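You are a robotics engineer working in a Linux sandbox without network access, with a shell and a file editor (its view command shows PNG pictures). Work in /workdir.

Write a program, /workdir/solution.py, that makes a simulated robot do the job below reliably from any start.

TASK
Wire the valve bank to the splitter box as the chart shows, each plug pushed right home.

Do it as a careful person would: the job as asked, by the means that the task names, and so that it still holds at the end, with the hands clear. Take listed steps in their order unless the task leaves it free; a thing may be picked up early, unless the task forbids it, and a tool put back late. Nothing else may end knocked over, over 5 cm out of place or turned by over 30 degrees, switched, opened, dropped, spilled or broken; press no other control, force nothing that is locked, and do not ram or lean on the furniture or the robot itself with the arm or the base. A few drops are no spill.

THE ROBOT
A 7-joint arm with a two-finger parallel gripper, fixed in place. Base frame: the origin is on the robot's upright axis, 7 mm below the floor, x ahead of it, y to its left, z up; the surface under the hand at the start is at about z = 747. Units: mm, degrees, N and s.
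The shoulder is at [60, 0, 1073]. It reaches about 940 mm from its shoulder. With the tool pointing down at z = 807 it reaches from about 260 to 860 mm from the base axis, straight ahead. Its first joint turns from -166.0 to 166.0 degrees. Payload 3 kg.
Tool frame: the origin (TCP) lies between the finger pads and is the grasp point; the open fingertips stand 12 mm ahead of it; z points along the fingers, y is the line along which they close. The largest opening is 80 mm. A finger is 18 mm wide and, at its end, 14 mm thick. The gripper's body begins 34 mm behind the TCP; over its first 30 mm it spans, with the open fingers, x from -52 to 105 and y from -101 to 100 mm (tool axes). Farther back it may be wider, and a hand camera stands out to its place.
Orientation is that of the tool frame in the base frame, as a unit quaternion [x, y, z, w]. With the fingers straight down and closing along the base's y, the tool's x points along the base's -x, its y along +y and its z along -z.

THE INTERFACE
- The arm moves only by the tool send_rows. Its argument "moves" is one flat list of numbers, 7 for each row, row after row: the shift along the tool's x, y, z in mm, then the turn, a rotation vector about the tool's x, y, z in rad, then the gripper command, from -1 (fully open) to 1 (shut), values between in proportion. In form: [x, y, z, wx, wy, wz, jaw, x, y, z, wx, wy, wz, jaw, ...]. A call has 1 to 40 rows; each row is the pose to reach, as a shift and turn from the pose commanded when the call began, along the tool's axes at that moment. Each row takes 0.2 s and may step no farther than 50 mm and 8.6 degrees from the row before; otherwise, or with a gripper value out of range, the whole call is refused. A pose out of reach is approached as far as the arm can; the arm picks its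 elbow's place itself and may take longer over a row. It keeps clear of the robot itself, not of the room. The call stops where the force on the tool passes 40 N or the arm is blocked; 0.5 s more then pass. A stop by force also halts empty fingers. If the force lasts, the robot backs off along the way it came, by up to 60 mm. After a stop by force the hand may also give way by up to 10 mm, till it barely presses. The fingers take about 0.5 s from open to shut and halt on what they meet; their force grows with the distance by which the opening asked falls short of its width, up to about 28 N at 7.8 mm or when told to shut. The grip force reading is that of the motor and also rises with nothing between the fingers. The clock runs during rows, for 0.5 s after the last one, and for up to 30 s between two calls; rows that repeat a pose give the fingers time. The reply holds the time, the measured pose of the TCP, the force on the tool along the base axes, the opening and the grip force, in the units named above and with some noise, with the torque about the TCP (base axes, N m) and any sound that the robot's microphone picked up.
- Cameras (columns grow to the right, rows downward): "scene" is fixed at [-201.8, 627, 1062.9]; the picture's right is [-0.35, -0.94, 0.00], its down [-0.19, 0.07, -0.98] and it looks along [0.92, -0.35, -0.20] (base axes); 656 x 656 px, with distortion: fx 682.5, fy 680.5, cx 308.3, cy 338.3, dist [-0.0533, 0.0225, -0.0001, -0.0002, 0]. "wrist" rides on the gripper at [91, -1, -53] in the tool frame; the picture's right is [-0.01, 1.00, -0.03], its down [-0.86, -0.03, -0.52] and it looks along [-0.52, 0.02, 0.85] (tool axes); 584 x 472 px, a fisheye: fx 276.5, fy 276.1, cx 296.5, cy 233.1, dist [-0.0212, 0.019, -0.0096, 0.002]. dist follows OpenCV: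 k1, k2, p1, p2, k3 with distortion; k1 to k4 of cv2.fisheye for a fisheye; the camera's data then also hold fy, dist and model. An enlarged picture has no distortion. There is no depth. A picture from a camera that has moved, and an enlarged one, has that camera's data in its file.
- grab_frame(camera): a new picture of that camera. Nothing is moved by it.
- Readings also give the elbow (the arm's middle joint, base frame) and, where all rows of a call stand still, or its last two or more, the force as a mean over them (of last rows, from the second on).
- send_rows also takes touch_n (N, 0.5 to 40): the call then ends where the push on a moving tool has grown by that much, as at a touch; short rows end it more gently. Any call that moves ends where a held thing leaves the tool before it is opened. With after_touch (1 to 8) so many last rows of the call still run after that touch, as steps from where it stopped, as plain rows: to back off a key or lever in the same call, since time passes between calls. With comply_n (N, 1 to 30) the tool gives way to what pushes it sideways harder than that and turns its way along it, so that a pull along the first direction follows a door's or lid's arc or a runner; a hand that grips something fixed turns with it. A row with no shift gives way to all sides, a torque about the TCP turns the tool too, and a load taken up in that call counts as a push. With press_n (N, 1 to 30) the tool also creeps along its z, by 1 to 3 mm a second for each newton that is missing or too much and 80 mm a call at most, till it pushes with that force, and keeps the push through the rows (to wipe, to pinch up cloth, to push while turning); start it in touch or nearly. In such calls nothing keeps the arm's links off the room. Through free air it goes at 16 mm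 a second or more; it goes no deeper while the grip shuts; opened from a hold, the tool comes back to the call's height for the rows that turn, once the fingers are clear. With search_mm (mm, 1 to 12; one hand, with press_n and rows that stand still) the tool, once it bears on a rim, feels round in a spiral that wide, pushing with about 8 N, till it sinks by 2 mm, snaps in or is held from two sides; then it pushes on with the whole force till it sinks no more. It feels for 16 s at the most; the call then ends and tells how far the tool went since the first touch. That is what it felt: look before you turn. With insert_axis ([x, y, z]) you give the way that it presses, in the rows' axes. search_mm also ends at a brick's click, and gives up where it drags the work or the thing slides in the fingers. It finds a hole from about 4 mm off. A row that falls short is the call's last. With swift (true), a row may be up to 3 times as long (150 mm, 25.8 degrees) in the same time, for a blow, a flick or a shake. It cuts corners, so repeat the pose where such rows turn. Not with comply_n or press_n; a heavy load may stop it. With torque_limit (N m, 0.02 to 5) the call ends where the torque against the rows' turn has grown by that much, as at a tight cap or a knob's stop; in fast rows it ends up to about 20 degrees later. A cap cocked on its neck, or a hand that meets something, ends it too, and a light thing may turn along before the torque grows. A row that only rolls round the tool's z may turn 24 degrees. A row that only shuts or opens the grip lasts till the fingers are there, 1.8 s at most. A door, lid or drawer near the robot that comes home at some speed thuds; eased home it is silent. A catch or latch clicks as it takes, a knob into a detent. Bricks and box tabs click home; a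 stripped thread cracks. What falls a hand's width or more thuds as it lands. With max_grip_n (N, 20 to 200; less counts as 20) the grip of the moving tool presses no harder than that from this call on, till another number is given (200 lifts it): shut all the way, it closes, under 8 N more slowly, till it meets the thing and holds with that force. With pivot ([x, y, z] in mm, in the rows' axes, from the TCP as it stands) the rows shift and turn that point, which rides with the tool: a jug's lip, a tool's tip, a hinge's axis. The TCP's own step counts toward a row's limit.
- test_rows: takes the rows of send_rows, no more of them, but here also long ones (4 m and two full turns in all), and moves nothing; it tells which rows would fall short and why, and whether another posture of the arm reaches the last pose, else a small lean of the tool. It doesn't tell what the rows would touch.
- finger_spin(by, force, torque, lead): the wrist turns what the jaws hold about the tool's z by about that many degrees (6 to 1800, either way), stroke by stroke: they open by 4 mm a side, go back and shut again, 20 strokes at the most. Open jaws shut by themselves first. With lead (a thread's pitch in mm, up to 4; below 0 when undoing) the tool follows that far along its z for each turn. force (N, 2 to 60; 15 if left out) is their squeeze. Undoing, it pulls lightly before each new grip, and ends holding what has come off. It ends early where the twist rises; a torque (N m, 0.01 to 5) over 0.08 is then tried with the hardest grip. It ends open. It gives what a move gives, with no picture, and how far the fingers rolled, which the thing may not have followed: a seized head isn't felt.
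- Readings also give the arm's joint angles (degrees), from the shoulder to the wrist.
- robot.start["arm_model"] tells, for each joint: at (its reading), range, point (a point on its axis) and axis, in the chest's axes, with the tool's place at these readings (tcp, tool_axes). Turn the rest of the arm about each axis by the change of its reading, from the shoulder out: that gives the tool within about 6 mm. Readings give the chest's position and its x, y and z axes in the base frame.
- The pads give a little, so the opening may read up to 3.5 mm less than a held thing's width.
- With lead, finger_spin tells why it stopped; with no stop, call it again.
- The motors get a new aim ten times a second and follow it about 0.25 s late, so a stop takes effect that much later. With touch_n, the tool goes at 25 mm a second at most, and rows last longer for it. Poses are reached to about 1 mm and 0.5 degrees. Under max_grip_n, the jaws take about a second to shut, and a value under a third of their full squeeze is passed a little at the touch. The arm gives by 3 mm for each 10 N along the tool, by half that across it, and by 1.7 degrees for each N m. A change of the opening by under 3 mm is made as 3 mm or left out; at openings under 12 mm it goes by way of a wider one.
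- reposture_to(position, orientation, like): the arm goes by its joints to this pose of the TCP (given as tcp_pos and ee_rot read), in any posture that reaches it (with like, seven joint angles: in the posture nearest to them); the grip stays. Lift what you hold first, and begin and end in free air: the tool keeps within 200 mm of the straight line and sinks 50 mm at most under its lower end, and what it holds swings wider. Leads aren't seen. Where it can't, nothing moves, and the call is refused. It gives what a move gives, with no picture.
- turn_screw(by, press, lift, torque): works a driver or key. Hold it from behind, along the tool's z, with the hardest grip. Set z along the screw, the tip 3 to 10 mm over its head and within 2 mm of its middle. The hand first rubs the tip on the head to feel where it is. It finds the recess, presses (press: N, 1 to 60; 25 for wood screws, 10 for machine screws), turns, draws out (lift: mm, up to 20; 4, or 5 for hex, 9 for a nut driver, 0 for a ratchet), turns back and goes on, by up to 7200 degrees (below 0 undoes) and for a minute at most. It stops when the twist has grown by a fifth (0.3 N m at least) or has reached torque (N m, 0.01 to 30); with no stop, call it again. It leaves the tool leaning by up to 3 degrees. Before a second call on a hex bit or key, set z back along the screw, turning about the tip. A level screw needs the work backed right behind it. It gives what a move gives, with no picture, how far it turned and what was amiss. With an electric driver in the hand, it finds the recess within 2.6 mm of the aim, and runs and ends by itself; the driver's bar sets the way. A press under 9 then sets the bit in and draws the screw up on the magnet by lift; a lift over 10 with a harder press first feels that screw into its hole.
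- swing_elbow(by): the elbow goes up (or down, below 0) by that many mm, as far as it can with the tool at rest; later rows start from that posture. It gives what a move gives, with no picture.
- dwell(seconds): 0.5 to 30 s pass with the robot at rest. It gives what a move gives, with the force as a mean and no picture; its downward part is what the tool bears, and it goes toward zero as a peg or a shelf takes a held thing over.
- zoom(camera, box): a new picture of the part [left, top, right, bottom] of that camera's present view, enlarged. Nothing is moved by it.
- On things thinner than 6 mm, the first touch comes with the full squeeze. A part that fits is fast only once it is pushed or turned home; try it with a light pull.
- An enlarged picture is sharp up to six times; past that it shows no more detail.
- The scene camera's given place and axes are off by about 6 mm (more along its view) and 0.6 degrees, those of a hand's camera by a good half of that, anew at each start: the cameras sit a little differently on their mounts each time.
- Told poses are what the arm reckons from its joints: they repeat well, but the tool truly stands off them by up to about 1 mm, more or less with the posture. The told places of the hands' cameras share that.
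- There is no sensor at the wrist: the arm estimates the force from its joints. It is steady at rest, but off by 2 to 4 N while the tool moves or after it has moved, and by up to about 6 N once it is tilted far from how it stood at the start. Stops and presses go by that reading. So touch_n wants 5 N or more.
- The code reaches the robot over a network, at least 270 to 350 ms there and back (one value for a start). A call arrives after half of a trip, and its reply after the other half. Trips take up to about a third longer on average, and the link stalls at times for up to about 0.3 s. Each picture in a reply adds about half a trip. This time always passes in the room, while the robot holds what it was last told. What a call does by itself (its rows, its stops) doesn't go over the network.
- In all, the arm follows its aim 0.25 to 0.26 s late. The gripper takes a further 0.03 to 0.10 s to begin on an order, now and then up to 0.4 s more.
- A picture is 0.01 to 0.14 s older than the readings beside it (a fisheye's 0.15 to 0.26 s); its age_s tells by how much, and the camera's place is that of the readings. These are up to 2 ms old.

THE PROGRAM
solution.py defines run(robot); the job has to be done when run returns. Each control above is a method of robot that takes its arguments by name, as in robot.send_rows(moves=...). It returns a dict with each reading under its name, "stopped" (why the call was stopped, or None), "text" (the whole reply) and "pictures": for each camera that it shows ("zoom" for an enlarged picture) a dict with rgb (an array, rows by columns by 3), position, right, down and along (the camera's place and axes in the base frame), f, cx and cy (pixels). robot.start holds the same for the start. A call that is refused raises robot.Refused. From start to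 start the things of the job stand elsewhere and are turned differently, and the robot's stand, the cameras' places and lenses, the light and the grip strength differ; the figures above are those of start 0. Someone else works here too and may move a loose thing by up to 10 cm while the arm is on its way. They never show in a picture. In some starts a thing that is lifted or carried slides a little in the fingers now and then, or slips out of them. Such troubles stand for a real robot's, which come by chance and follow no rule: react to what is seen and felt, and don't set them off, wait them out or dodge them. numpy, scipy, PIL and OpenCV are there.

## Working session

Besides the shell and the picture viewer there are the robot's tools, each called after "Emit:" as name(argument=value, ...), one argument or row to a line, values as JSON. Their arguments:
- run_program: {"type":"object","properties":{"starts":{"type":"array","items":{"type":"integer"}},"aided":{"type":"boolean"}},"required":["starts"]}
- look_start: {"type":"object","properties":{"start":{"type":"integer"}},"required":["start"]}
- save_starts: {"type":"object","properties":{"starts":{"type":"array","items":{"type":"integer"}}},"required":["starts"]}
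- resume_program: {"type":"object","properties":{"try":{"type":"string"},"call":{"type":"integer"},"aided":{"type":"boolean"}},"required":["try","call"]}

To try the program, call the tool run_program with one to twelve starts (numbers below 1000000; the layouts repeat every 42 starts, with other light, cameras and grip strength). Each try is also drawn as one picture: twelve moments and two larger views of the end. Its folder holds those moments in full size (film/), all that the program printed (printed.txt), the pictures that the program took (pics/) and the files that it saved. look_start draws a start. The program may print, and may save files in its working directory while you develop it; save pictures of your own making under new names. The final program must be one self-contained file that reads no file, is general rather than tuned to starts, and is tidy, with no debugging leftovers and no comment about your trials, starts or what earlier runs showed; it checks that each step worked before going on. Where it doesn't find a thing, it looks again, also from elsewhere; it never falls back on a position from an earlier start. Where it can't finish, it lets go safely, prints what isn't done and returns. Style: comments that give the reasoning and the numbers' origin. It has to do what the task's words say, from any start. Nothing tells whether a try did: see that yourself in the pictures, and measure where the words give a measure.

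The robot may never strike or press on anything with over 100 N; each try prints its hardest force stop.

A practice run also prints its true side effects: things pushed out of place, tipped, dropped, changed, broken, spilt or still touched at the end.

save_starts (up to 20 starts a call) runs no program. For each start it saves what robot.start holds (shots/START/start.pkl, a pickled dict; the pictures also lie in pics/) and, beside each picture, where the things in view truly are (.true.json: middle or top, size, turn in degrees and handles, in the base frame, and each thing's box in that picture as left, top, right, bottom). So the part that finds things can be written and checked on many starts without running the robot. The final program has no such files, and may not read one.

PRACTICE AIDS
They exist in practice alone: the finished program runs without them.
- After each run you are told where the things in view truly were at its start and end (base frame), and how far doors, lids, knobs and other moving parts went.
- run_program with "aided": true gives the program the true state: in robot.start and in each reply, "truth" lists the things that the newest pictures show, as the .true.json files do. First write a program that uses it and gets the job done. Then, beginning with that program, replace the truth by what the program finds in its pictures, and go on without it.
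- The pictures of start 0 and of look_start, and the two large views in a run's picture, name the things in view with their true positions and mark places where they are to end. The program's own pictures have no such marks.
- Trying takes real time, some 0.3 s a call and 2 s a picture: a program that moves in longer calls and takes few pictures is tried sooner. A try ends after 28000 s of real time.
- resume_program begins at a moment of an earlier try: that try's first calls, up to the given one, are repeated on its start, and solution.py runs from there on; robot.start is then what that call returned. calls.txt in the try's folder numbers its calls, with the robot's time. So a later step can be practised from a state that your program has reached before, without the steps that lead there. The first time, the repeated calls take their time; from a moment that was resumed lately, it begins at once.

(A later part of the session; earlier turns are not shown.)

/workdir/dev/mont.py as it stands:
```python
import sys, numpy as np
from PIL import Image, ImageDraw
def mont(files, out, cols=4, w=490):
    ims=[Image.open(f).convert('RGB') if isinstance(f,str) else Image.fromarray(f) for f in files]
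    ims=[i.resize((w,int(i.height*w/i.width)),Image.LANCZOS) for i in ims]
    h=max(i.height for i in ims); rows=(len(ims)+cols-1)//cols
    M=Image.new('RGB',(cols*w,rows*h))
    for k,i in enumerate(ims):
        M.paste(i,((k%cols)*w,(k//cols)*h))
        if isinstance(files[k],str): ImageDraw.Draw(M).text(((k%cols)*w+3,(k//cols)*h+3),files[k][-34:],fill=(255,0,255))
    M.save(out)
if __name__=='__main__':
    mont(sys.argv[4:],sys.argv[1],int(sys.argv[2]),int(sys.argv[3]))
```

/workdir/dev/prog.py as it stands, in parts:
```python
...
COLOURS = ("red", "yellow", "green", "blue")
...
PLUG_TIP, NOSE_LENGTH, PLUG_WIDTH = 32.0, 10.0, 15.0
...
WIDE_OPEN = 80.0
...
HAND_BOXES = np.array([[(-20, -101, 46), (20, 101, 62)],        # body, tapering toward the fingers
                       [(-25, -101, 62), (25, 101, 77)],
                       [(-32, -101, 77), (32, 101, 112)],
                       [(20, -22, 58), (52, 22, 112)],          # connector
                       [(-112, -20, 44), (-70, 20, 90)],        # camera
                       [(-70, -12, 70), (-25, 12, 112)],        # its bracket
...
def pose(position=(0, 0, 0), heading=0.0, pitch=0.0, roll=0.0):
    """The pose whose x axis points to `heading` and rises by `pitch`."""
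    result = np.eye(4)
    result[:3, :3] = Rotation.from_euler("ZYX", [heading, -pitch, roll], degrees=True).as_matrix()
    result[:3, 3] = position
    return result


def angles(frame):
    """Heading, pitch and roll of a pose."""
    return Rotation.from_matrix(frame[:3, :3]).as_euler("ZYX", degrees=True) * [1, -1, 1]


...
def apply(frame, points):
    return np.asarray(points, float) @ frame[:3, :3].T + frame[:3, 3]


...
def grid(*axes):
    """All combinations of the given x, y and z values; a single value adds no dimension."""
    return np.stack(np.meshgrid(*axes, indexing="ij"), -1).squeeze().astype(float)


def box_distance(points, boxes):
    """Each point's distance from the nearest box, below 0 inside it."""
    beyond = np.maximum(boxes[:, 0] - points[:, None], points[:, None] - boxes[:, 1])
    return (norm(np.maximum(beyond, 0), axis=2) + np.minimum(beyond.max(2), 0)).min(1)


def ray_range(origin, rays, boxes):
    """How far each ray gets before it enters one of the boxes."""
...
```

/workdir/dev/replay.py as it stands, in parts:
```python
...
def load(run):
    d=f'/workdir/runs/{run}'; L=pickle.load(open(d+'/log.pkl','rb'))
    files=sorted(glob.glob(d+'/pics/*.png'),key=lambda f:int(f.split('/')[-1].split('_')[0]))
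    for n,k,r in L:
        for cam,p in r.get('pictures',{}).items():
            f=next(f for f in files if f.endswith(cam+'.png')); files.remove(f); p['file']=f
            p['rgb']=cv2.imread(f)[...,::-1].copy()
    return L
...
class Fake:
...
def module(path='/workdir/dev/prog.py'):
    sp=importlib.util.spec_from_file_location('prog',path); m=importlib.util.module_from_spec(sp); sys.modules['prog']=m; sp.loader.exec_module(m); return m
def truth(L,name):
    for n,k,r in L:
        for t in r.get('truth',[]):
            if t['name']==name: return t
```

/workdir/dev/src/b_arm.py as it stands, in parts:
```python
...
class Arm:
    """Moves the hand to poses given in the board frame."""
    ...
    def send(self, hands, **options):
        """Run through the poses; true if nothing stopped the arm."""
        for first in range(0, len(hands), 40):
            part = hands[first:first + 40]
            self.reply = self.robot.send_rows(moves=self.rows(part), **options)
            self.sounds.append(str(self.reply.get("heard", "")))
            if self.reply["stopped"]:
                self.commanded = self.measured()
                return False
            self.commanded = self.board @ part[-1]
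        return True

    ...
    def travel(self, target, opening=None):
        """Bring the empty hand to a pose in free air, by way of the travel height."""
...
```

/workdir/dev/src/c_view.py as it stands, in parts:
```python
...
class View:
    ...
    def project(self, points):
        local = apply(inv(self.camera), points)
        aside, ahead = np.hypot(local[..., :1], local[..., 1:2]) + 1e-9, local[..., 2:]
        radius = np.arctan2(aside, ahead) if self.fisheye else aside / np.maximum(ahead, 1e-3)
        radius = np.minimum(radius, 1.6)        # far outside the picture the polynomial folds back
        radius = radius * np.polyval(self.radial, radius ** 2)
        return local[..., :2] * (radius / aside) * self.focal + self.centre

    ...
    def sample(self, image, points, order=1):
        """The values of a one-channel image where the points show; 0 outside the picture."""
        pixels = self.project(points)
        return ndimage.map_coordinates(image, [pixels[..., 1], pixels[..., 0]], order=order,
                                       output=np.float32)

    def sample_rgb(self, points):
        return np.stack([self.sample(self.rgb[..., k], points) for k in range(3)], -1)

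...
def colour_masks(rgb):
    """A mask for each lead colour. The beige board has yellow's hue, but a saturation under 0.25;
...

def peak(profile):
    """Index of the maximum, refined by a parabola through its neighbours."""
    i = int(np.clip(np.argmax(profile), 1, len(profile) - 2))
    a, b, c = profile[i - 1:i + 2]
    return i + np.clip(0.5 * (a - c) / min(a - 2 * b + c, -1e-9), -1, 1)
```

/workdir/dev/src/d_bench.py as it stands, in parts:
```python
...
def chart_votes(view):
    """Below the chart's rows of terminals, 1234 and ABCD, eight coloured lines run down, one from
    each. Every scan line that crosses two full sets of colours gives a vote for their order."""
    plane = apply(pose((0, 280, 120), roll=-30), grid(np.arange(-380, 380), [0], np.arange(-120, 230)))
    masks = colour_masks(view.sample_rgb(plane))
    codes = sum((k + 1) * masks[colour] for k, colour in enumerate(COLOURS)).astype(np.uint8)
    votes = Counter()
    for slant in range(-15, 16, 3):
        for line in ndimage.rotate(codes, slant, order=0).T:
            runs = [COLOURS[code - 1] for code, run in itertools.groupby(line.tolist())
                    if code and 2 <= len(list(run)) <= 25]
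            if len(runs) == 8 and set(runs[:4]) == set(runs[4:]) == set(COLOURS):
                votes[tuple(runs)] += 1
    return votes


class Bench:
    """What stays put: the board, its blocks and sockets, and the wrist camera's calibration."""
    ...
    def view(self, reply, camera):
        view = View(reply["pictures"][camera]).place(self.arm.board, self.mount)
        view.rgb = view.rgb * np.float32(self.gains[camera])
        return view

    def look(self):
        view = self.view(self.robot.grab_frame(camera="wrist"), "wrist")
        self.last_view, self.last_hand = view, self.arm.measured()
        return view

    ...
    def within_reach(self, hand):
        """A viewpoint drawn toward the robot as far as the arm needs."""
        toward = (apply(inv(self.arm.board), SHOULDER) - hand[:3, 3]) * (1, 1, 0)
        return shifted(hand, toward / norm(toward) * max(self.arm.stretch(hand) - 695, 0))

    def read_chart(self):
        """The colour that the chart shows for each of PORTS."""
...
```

View /tmp/m.png

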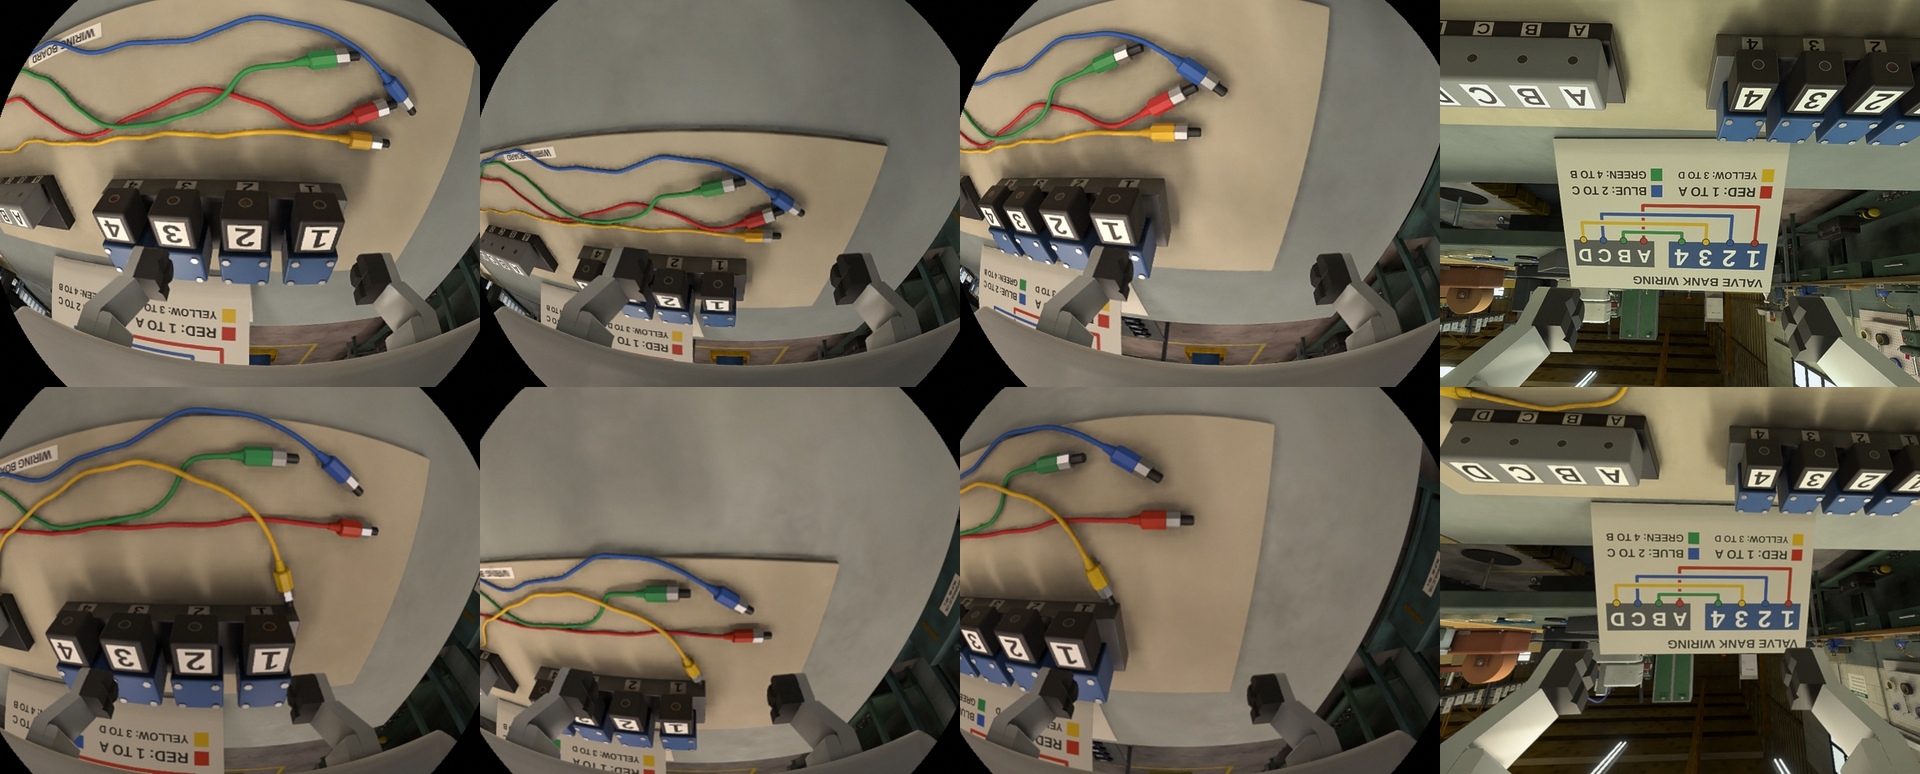

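```bash
cd /workdir/dev; cat > src/e_leads.py <<'EOF'
# ----------------------------------------------------------------------------------- finding plugs

def rings(*sections):
    """Corners of octagons round the plug's axis, each given as (x, half width across the flats)."""
    turn = np.radians(np.arange(22.5, 360, 45))
    return np.concatenate([np.c_[np.full(8, x), np.cos(turn), np.sin(turn)] * (1, r, r)
                           for x, half in sections for r in [half / np.cos(turn[0])]])


PLUG_PARTS = {"cable": rings((-32, 2.8), (-20.7, 2.8)),
              "boot": rings((-20.7, 2.9), (-10.5, 4.4)),
              "body": rings((-10.5, 5.8), (-9.2, 7.5), (10.5, 7.5)),
              "collar": rings((10.8, 7.5), (22, 7.5)),
              "nose": rings((22, 4.1), (31, 4.1), (PLUG_TIP, 3.2))}
Plug = namedtuple("Plug", "colour pose")


def plug_outline(view, frame, scale):
    """Points on the plug, in its own frame, that the view shows on the border of its coloured
    part, and those on the border of its black nose."""
    corners = {name: points * scale for name, points in PLUG_PARTS.items()}
    hulls, depth = {}, {}
    for name, points in corners.items():
        pixels = view.project(apply(frame, points)).astype(np.float32)
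        order = cv2.convexHull(pixels, returnPoints=False).ravel()
        hulls[name], corners[name] = pixels[order], points[order]
        depth[name] = norm(apply(frame, points.mean(0)) - view.position)

    def border(name, covers):
        loop = corners[name]
        points = np.concatenate([np.linspace(a, b, int(norm(b - a) / 1.5) + 1, endpoint=False)
                                 for a, b in zip(loop, np.roll(loop, -1, 0))])
        pixels = view.project(apply(frame, points)).tolist()
        return points[[all(cv2.pointPolygonTest(hulls[cover], pixel, False) < 0 for cover in covers)
                       for pixel in pixels]]

    def collar_before(name):
        return ["collar"] if depth["collar"] < depth[name] else []

    return (np.r_[border("body", ["boot", "cable"] + collar_before("body")), border("boot", ["body", "cable"])],
            border("nose", collar_before("nose")))


class Sight:
    """A view sorted into the leads' colours and black, with the distances to their borders."""

    def __init__(self, view):
        self.view = view
        self.masks = colour_masks(view.rgb)
        value = view.rgb.max(-1)
        self.masks["black"] = (value < 0.45 * np.percentile(value, 70)) & ~np.any(list(self.masks.values()), 0)
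        self.borders = {}

    def outside(self, colour, points):
        """By how many mm the points seem to lie outside the colour's area; below 0 inside it."""
        if colour not in self.borders:
            mask = self.masks[colour].astype(np.uint8)
            inner, outer = (cv2.distanceTransform(m, cv2.DIST_L2, 5) for m in (mask, 1 - mask))
            self.borders[colour] = ndimage.gaussian_filter(np.clip(outer - inner, -99, 99) + mask - 0.5, 0.7)
        # Sampling gives 0 beyond the picture, which the offset turns into "far outside".
        pixels = self.view.sample(self.borders[colour] - 99, points) + 99
        return pixels * norm(points - self.view.position, axis=-1) / self.view.focal[0]


def fit_plug(sights, colour, guess, scale, leeway=(5, 5, 5, 20, 10), nose=True):
    """Slide the plug's model from `guess` till its outline lies on the borders in the pictures.
    `leeway` says how far x, y, z, heading and pitch are likely to be off. Returns the pose, and the
    share of the coloured outline that then fits."""
    frame, x = guess, np.zeros(5)
    for tolerance in (4.0, 1.5, 0.7, 0.4):
        outlines = [(sight, kind, points) for sight in sights
                    for kind, points in zip((colour, "black")[:1 + nose], plug_outline(sight.view, frame, scale))]

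        def misses(x):
            trial = guess @ pose(x[:3], *x[3:])
            return [sight.outside(kind, apply(trial, points)) for sight, kind, points in outlines]

        def residuals(x):
            miss = np.concatenate(misses(x))
            # The cost of a miss levels off, so that a lead lying across the plug does no harm.
            return np.r_[miss / np.hypot(miss, tolerance), x / leeway * 0.4 / tolerance]

        # Differences of 0.02 mm or degrees: finer ones drown in the pictures' single precision.
        def slopes(x):
            return np.transpose([residuals(x + step) - residuals(x - step) for step in np.eye(5) / 100]) * 50

        x = least_squares(residuals, x, slopes, x_scale=leeway, max_nfev=12).x
        frame = guess @ pose(x[:3], *x[3:])
    coloured = [miss for miss, outline in zip(misses(x), outlines) if outline[1] == colour]
    return frame, np.mean(np.abs(np.concatenate(coloured)) < 1.2)


def point_plug(sights, colour, middle, scale):
    """The likeliest pose of a plug whose body is near `middle`: colour on the body and the boot,
    none beside them or on the collar, black on the nose."""
    on = np.r_[grid([-7, 0, 7], [-5, 0, 5], [0]).reshape(-1, 3), grid([-24, -20, -16, -13], [0], [0])]
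    off = np.r_[grid([-7, 0, 7], [-11, 11], [0]), grid([-19, -16], [-8, 8], [0]),
                grid([17, 20], [-3, 3], [0])].reshape(-1, 3)
    frames = np.array([pose(middle, heading, pitch) @ pose((along, 0, 0)) for heading in range(0, 360, 8)
                       for pitch in (0, -20, 20, -40, -60) for along in (0, 3)])
    score = -0.5 * np.abs(frames[:, 2, 0])      # level is likeliest
    for kind, points, sign in ((colour, on, -2), (colour, off, 2), ("black", grid([27, 30], [0], [0]), -1)):
        placed = np.einsum("fij,pj->fpi", frames[:, :3, :3], points * scale) + frames[:, None, :3, 3]
        score += sign * np.mean([np.clip(sight.outside(kind, placed), -1.5, 1.5) for sight in sights], (0, 2))
    return frames[score.argmax()]


class Survey:
    """The leads around one spot of the board, from three pictures.

    A 2 mm cell of space holds a lead if all pictures that see it show that lead's colour there.
    Where such cells make a thick lump, there is a plug."""

    def __init__(self, bench, x, y=-90.0):
        self.bench, self.sights, self.ranges = bench, [], []
        # The camera trails the fingers by 91 mm, so these three stand round the spot.
        for dx, dy in ((-65, 65), (0, -50), (65, 65)):
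            bench.arm.travel(bench.within_reach(pose((x + dx, y + dy, 130), 90)), WIDE_OPEN)
            self.sights.append(Sight(bench.look()))
            self.ranges.append(self.free_range(self.sights[-1].view))
        cells = grid(x + np.arange(-170, 170, 2), np.arange(y - 130, min(y + 190, 130), 2), np.arange(-12, 72, 2))
        self.plugs, self.cables = [], {}
        for colour, filled in self.carve(cells).items():
            plugs = self.find_plugs(colour, cells, filled)
            self.plugs += plugs
            self.cables[colour] = self.cable_points(cells, filled, plugs)

    def free_range(self, view):
        """For each pixel, how far it sees before a block or a finger is in the way."""
        height, width = view.rgb.shape[:2]
        rays = view.rays(grid(np.arange(height // 2), np.arange(width // 2))[..., ::-1] * 2 + 0.5)
        in_hand = inv(self.bench.arm.hand)
        hand = np.r_[HAND_BOXES[:3], finger_boxes(WIDE_OPEN)]
        reach = np.minimum(ray_range(view.position, rays, self.bench.blocks),
                           ray_range(apply(in_hand, view.position), rays @ in_hand[:3, :3].T, hand))
        reach[rays @ view.camera[:3, 2] < np.cos(np.radians(60))] = 0      # the lens's dark rim
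        return cv2.resize(reach, (width, height), interpolation=cv2.INTER_NEAREST)

    def seen(self, points):
        return [sight.view.sample(reach, points, order=0) > norm(points - sight.view.position, axis=-1)
                for sight, reach in zip(self.sights, self.ranges)]

    def carve(self, cells):
        seen = np.array(self.seen(cells))
        codes = seen * np.array([sight.view.sample(colour_codes(sight.masks), cells, order=0)
                                 for sight in self.sights], np.uint8)
        solid = ~np.any(seen & (codes == 0), 0)
        # In one picture another lead may be in front.
        return {colour: solid & (np.sum(codes == k + 1, 0) >= 2) for k, colour in enumerate(COLOURS)}

    def find_plugs(self, colour, cells, filled):
        # A plug's body fills a 14 mm cube, a cable about a tenth of it.
        density = ndimage.uniform_filter(filled.astype(np.float32), 7, mode="constant")
        plugs, scale = [], self.bench.scale
        lumps, density = cells[density > 0.35], density[density > 0.35]
        while len(lumps):
            middle = lumps[density.argmax()]
            same = norm(lumps - middle, axis=1) < 18
            middle = np.average(lumps[same], 0, density[same] ** 4)
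            lumps, density = lumps[~same], density[~same]
            sights = [sight for sight, sees in zip(self.sights, self.seen(middle[None])) if sees]
            if len(sights) >= 2:
                frame, share = fit_plug(sights, colour, point_plug(sights, colour, middle, scale), scale)
                DEBUG.append((colour, middle, frame, share))
                if share > 0.55:
                    plugs.append(Plug(colour, pose(frame[:3, 3], *angles(frame)[:2])))
        return plugs

    def cable_points(self, cells, filled, plugs):
        """Points along the cable: the middle of each upright run of filled cells, which the steep
        views draw out well above and below it."""
        runs, count = ndimage.label(filled, np.pad(np.ones((1, 1, 3)), ((1, 1), (1, 1), (0, 0))))
        size = np.bincount(runs[filled], minlength=count + 1)
        sums = [np.bincount(runs[filled], axis, count + 1) for axis in cells[filled].T]
        points = np.transpose(sums)[size >= 2] / size[size >= 2, None]
        for plug in plugs:
            points = points[box_distance(apply(inv(plug.pose), points), np.array([[(-22, -13, -30), (22, 13, 30)]])) > 0]
        return points


def finger_boxes(opening):
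    """Each finger is 14 mm thick over its last 16 mm and flares outward above that."""
    y = opening / 2
    left = np.array([[(-9.5, y, 0), (9.5, y + 14, 16)], [(-10, y, 16), (10, y + 20, 30)],
                     [(-11, y, 30), (11, y + 27, 46)]])
    return np.r_[left, np.sort(left * (1, -1, 1), 1)]


DEBUG = []
EOF
python3 - <<'EOF'
import re
p='/workdir/dev/src/c_view.py'; s=open(p).read()
s=s.replace('''def peak(profile):''','''def colour_codes(masks):
    """The masks as one image: 1 to 4 in the order of COLOURS, 0 for none."""
    return sum((k + 1) * masks[colour] for k, colour in enumerate(COLOURS)).astype(np.uint8)


def peak(profile):''')
open(p,'w').write(s)
p='/workdir/dev/src/d_bench.py'; s=open(p).read()
s=s.replace('''    masks = colour_masks(view.sample_rgb(plane))
    codes = sum((k + 1) * masks[colour] for k, colour in enumerate(COLOURS)).astype(np.uint8)
''','''    codes = colour_codes(colour_masks(view.sample_rgb(plane)))
''')
open(p,'w').write(s)
p='/workdir/dev/src/b_arm.py'; s=open(p).read()
s=s.replace('''        for first in range(0, len(hands), 40):
            part = hands[first:first + 40]''','''        for first in range(0, len(hands), 25):      # under half a turn in a call
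            part = hands[first:first + 25]''')
open(p,'w').write(s)
EOF
cat src/*.py > prog.py
cat >> replay.py <<'EOF'
def true_plugs(m,board,scale,replies):
    out={}
    for r in replies:
        for t in r.get('truth',[]):
            if 'plug' in t['name']:
                out[(t['name'],)+tuple(t['centre'])]=(t['name'].split()[0],np.linalg.inv(board)@m.pose(t['centre'],t['yaw']+90,t['tilt']-90)@m.pose((-5.5*scale,0,0)))
    return list(out.values())
COL=dict(red=(255,0,255),green=(0,255,0),blue=(0,255,255),yellow=(255,255,255))
def draw(m,view,plugs=(),scale=1,boxes=(),pts=(),k=2):
    im=cv2.resize(np.clip(view.rgb,0,255).astype(np.uint8),None,fx=k,fy=k,interpolation=cv2.INTER_CUBIC)
    f=lambda P:np.round(np.clip((view.project(P)+.5)*k-.5,-1e4,1e4)).astype(int)
    for c,fr in plugs:
        for P in m.plug_outline(view,fr,scale):
            for q in f(m.apply(fr,P)): cv2.circle(im,tuple(q.tolist()),1,COL[c],-1)
    for b in boxes:
        C=m.grid(*b.T).reshape(-1,3)
        for a in C:
            for c in C:
                if (a!=c).sum()==1: cv2.polylines(im,[f(np.linspace(a,c,20)).astype(np.int32)],False,(255,0,255),1)
    for P in pts:
        for q in f(P): cv2.circle(im,tuple(q.tolist()),1,(0,255,255),-1)
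    return im
EOF
cat > t2.py <<'EOF'
from replay import *; import time
m=module(); ims=[]
for s in map(int,sys.argv[1:]):
    L=load(f'011_start{s}'); R=Fake(L); arm=m.Arm(R); t=time.time(); b=m.Bench(R,arm); b.read_chart()
    T=truth(L,'wiring board'); print(s,'board err',m.apply(np.linalg.inv(arm.board),np.add(T['centre'],(0,0,4))),round(time.time()-t,1))
    for x in (-255,255):
        i=R.i; t=time.time(); m.DEBUG.clear(); S=m.Survey(b,x); t=time.time()-t
        TP=true_plugs(m,arm.board,b.scale,[r for _,_,r in L[i:R.i+1]]); out=[]
        for c,mid,fr,sh in m.DEBUG:
            tp=min((p for cc,p in TP if cc==c),key=lambda p:np.linalg.norm(p[:3,3]-fr[:3,3])); d=np.linalg.inv(tp)@fr
            out.append(f'{c[0]} {sh:.2f} '+' '.join(f'{v:.1f}' for v in d[:3,3])+' %d %d'%tuple(m.angles(d)[:2].round()))
        print('  %.1fs'%t,' | '.join(out),' cz',np.percentile(np.concatenate(list(S.cables.values()))[:,2],[1,25,50,75,99]))
        ims.append(draw(m,S.sights[0].view,S.plugs,b.scale,b.blocks))
mont(ims[:4],'/tmp/m.png',2,980)
EOF
python3 t2.py 12 24 4 5 13 17 18 25
```

```text
12 board err [-0.35 -0.6  -0.69] 1.6
  3.1s r 1.00 -0.7 -0.4 0.5 0 -1 | r 1.00 -0.7 -0.6 0.2 0 -1 | r 1.00 -0.7 -0.5 0.2 0 -1 | r 1.00 -0.7 -0.5 0.2 0 -1 | y 0.97 0.1 0.3 0.1 1 4 | y 0.96 0.0 0.4 0.2 1 4 | y 0.96 -0.1 0.4 0.2 2 4 | g 0.89 -0.6 -0.5 -1.4 0 1 | b 0.90 0.3 -0.9 -1.0 0 -1  cz [-11.   1.   3.   7.  65.]
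  4.9s r 0.99 -0.4 0.1 0.0 1 -3 | r 0.99 -0.4 0.1 0.1 1 -3 | r 0.55 -3.4 0.1 -0.6 157 -26 | y 0.83 -0.6 -0.8 2.8 1 -4 | y 0.63 -0.8 -2.5 4.6 156 -23 | y 0.31 -30.3 5.0 1.0 179 4 | y 0.21 -106.2 -17.0 -0.8 70 -51 | y 0.61 -1.1 -3.3 5.6 149 -27 | y 0.35 -123.9 -19.4 -0.3 31 8 | y 0.35 -41.0 3.0 0.6 173 1 | y 0.26 -89.3 -7.3 2.8 55 -28 | y 0.34 -134.6 -18.5 -4.7 16 18 | y 0.25 -70.6 -2.1 0.1 -174 4 | y 0.22 -102.7 -20.2 12.3 112 -45 | g 0.74 -0.6 0.9 -1.9 -1 1 | b 0.98 -0.6 0.7 -0.7 0 -1  cz [-10.   1.   4.  11.  66.]
24 board err [-0.06  0.14 -0.53] 1.5
  4.9s r 1.00 -1.0 0.9 1.3 1 0 | r 1.00 -1.0 0.9 1.4 1 -1 | r 1.00 -1.0 0.7 0.9 1 0 | r 0.57 -6.8 0.5 1.8 168 46 | r 0.27 -43.8 1.9 -5.0 -30 -7 | y 0.98 -2.1 0.6 1.0 0 -1 | y 1.00 -2.1 0.7 1.0 0 -1 | y 0.31 -20.6 0.5 -7.9 99 56 | y 0.89 -2.0 0.9 0.9 -1 -1 | y 0.38 -41.4 3.1 -4.3 6 -7 | y 0.38 -152.7 3.1 -3.8 16 3 | y 0.38 -41.5 3.1 -4.2 6 -6 | y 0.26 -118.0 -9.3 -6.0 -161 -2 | g 0.88 -0.9 -0.1 -1.8 0 0 | b 1.00 -1.2 -0.4 0.1 0 -1 | b 0.29 -23.5 -3.3 5.4 -167 -12  cz [-11.   0.   4.   9.  69.]
  3.6s r 1.00 -0.4 -0.2 -0.1 -1 0 | r 1.00 -0.4 -0.2 -0.0 -1 0 | y 0.98 -1.0 -1.1 -0.3 1 -1 | y 0.45 -12.4 0.9 0.6 159 9 | y 0.34 -4.3 0.2 -3.5 -143 6 | y 0.98 -1.0 -1.1 -0.3 1 -1 | y 0.39 -48.8 -5.8 -2.1 -17 3 | y 0.42 -101.6 -0.4 -3.2 -178 3 | g 0.93 -1.0 -0.5 -0.6 0 1 | b 1.00 -0.9 0.4 0.0 -1 0 | b 1.00 -0.9 0.4 0.0 -1 0  cz [-9.    0.    3.    7.   60.16]
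4 board err [0.28 0.75 0.15] 1.6
  5.7s r 0.97 -0.0 1.1 -0.3 0 -2 | r 0.97 -0.0 1.1 -0.3 0 -2 | r 0.27 -30.6 -2.3 -0.1 -165 -7 | r 0.22 -64.6 16.5 3.4 -98 -12 | r 0.25 -112.5 55.9 -8.5 -91 5 | r 0.28 -77.7 20.1 -2.1 -91 -10 | r 0.30 -105.4 39.0 -11.8 -49 22 | r 0.35 -111.2 67.8 10.7 -26 65 | y 0.86 -1.0 1.9 1.1 1 -2 | y 0.87 -1.0 1.9 1.1 0 -2 | y 0.86 -1.0 1.9 1.0 1 -2 | y 0.33 -39.4 -4.6 -1.3 -163 -5 | y 0.29 -108.2 -8.5 -2.5 -30 10 | y 0.18 -61.3 -9.4 -3.7 -126 -3 | y 0.24 -119.0 -6.1 -5.5 -50 6 | y 0.35 -41.2 -5.4 -2.4 -160 -10 | g 0.80 -1.0 0.6 -2.3 0 1 | b 0.97 -0.6 0.6 -1.7 0 1  cz [-11.   1.   4.   8.  53.]
  3.6s r 1.00 -0.9 -1.2 -0.7 0 -2 | r 0.99 -1.0 -1.2 -0.5 1 -2 | r 1.00 -1.0 -1.1 -0.7 0 -1 | r 0.28 -33.2 2.5 -2.4 166 -3 | y 0.97 -1.6 -1.1 -0.5 1 -3 | y 0.97 -1.5 -1.1 -0.8 1 -3 | y 0.97 -1.6 -1.1 -0.6 1 -3 | y 0.54 -10.3 -0.1 0.4 158 0 | y 0.32 -122.1 9.0 -19.8 22 -37 | g 0.83 -1.1 -0.7 -2.6 -1 -1 | b 0.98 -0.9 -0.8 -1.9 0 1  cz [-11.     0.     3.     8.    51.92]
5 board err [-0.69  0.51  0.39] 1.5
  4.0s r 0.99 -1.9 -0.0 -1.0 0 -1 | r 0.99 -1.9 -0.1 -1.0 0 -1 | r 0.55 -10.8 -1.2 0.2 -159 4 | r 0.33 -138.1 44.2 -1.3 142 14 | y 0.77 -1.4 2.0 2.0 -3 -6 | y 0.35 -3.6 -2.4 -0.6 -135 2 | y 0.74 -1.3 2.2 2.4 -4 -7 | y 0.24 -29.3 -10.4 -9.9 -84 -30 | y 0.20 -43.4 -6.6 -9.5 -93 -32 | y 0.23 -110.9 2.9 -3.8 -104 -34 | y 0.25 -54.2 -0.5 -1.7 -81 -32 | g 0.82 -0.9 0.4 -2.9 0 5 | b 0.97 -0.6 -0.6 -1.9 0 0  cz [-11.  -1.   2.   8.  69.]
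  4.3s r 0.97 -1.1 -0.4 -0.5 2 -3 | r 0.96 -1.0 -0.2 -0.7 2 -2 | r 0.97 -1.1 -0.4 -0.4 2 -3 | r 0.33 -13.0 1.5 2.5 135 -48 | y 0.84 -1.0 -1.2 -0.0 0 -3 | y 0.84 -0.9 -1.2 -0.1 0 -3 | y 0.85 -1.0 -1.2 0.0 0 -3 | y 0.32 -53.8 -3.9 -5.0 -141 -2 | y 0.41 -135.8 49.2 -9.7 -56 -8 | y 0.32 -36.8 5.3 -13.2 -3 -27 | y 0.33 -192.5 100.5 -6.8 -69 -2 | g 0.73 0.3 -0.3 -3.0 0 1 | g 0.42 -77.1 4.5 -20.1 -37 42 | b 0.97 -0.3 -0.0 -2.3 -1 0  cz [-11.  -1.   3.   9.  66.]
13 board err [ 0.26  0.78 -0.46] 1.5
  3.5s r 1.00 -0.7 -0.4 0.5 0 -1 | r 0.78 -0.3 -0.5 0.0 -179 -1 | r 1.00 -0.7 -0.4 0.5 0 -1 | r 1.00 -0.6 -0.4 0.4 0 -1 | y 0.98 -1.2 0.1 1.6 -1 -1 | y 0.98 -0.8 -0.3 0.9 -1 -1 | y 0.78 -0.0 0.5 2.5 164 17 | y 0.96 -1.3 0.2 1.9 -1 -1 | y 0.32 -36.3 -5.3 -13.6 -9 -28 | g 0.94 -0.6 0.1 -0.5 1 3 | b 1.00 -0.3 -0.4 0.5 0 1  cz [-11.   2.   5.  11.  69.]
  4.1s r 0.82 -0.7 -0.4 0.7 0 -1 | r 0.82 -0.6 -0.5 0.8 0 -1 | r 0.82 -0.6 -0.4 0.6 0 -1 | y 0.62 -0.3 -1.0 0.4 1 -1 | y 0.57 -1.7 -2.8 3.9 142 -28 | y 0.59 -1.7 -3.2 4.6 142 -29 | y 0.29 -31.1 4.1 1.8 162 6 | y 0.24 -47.9 15.5 -14.3 11 10 | y 0.32 -74.2 -7.2 2.8 47 17 | g 0.94 -0.9 0.1 -0.4 -1 0 | g 0.94 -0.9 0.1 -0.3 -1 0 | g 0.94 -0.9 -0.0 -0.2 -1 0 | b 1.00 -0.6 -0.0 -0.1 0 0  cz [-11.     1.     4.     9.    58.72]
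17 board err [ 1.68  0.73 -0.45] 1.5
  5.3s r 0.96 0.8 1.0 -0.4 0 1 | r 0.96 0.8 1.0 -0.4 0 1 | r 0.95 0.8 1.0 -0.4 0 1 | r 0.58 -1.9 0.9 -0.1 -157 -37 | y 0.81 0.7 0.6 -0.7 1 0 | y 0.80 0.7 0.5 -0.9 1 -1 | y 0.79 0.7 0.5 -0.9 1 -1 | y 0.37 -25.1 12.3 11.3 97 65 | y 0.36 -44.8 6.0 -3.2 11 4 | y 0.36 -191.8 1.2 -6.1 175 -3 | y 0.30 -125.4 -17.2 -24.0 -160 -11 | y 0.35 -94.9 4.7 -6.0 25 2 | y 0.32 -43.0 -3.9 -2.5 -167 -4 | y 0.36 -186.2 -15.1 -24.1 -22 -28 | y 0.35 -138.4 1.6 -7.2 7 -3 | g 0.91 0.8 0.9 -2.4 -1 -1 | b 0.99 -0.4 1.8 -1.3 0 -3  cz [-9.  0.  2.  7. 68.]
  5.8s r 1.00 -2.5 0.6 -0.3 0 -1 | r 1.00 -2.5 0.7 -0.4 0 -1 | r 1.00 -2.5 0.8 -0.5 0 0 | r 0.50 -11.3 1.3 1.7 159 1 | y 0.94 -2.8 -0.7 0.8 3 -3 | y 0.89 -3.1 -0.9 0.3 0 -1 | y 0.93 -2.8 -0.8 0.8 3 -3 | y 0.33 -27.1 6.4 1.1 145 5 | y 0.19 -71.6 12.7 -7.7 92 -13 | y 0.30 -75.9 4.6 -1.4 168 3 | y 0.17 -168.7 -1.8 4.6 98 -19 | y 0.30 -135.4 -6.5 -7.0 -177 -6 | y 0.35 -209.0 -6.1 -1.8 -176 8 | y 0.19 -146.6 2.9 -2.8 108 -18 | y 0.19 -53.7 10.9 -6.8 104 -17 | g 0.92 -2.1 0.4 -0.6 0 -2 | g 0.95 -2.2 0.3 -0.6 0 -2 | b 0.98 -2.3 0.3 -0.4 0 -1 | b 0.99 -2.4 0.2 -0.1 0 -1  cz [-8.  1.  4.  9. 67.]
18 board err [-1.11  0.01 -0.96] 1.6
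  3.3s r 1.00 -2.0 -0.3 -0.7 0 -1 | r 0.99 -2.1 -0.3 -0.7 0 -2 | r 0.37 -25.0 7.8 -0.3 141 2 | y 0.97 -2.2 0.4 0.3 -1 -1 | y 0.95 -2.2 0.1 -0.2 0 -1 | y 0.97 -2.2 0.3 0.0 -1 -1 | y 0.37 -21.8 6.8 -0.6 142 18 | g 0.81 -1.0 -0.5 -1.7 0 1 | b 1.00 -1.1 -0.5 -1.1 0 0 | b 0.59 0.8 0.2 -6.3 174 -58  cz [-8.  1.  4.  9. 68.]
  4.0s r 1.00 0.5 0.1 -0.4 0 1 | r 1.00 0.5 0.1 -0.5 0 1 | r 1.00 0.4 0.1 -0.4 0 0 | r 0.71 -1.0 -0.3 3.5 171 -50 | y 1.00 -0.4 -0.0 -0.6 -1 0 | y 0.99 -0.5 -0.1 -0.4 -1 0 | y 1.00 -0.4 -0.1 -0.5 -1 0 | y 0.36 -22.6 7.1 3.0 144 18 | g 0.95 0.7 0.1 -1.6 0 2 | g 0.76 0.1 -0.5 0.0 -175 14 | g 0.35 2.4 -3.8 -3.5 -128 13 | b 0.99 0.1 0.0 -0.7 0 1 | b 1.00 0.1 0.0 -0.8 0 0  cz [-10.   0.   2.   5.  54.]
25 board err [ 0.79 -0.08 -0.3 ] 1.5
  3.7s r 1.00 -0.5 0.4 -0.0 0 -2 | r 1.00 -0.5 0.3 -0.3 0 -2 | r 1.00 -0.5 0.3 -0.3 0 -2 | r 1.00 -0.5 0.3 -0.3 0 -2 | y 0.90 -1.1 0.9 2.3 0 -3 | y 0.90 -1.1 1.0 2.5 0 -3 | y 0.92 -1.1 1.0 2.3 0 -3 | y 0.26 -17.5 3.1 2.6 -79 -43 | y 0.30 -107.7 27.9 -6.4 164 -19 | y 0.36 -60.0 14.8 0.9 141 3 | g 0.91 -0.1 0.4 -1.0 1 1 | b 0.99 0.2 -0.1 -0.2 1 -1  cz [-9.21  1.    4.    9.   69.  ]
  3.6s r 0.97 -1.2 0.1 -0.2 0 -1 | r 0.98 -1.2 0.0 0.1 0 -1 | r 0.97 -1.2 0.1 -0.3 0 0 | r 0.68 -1.4 -0.7 3.1 169 -34 | y 0.85 -1.7 -0.0 2.1 1 -4 | y 0.87 -1.7 0.1 2.0 0 -3 | y 0.89 -1.6 0.1 1.7 0 -3 | y 0.26 -214.0 20.8 -7.9 -111 73 | y 0.31 -76.9 10.8 -14.3 6 -24 | g 0.99 -1.0 0.2 -0.6 0 -1 | b 0.97 -1.2 0.2 -0.7 0 -1  cz [-11.    0.    3.    7.   54.6]
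```

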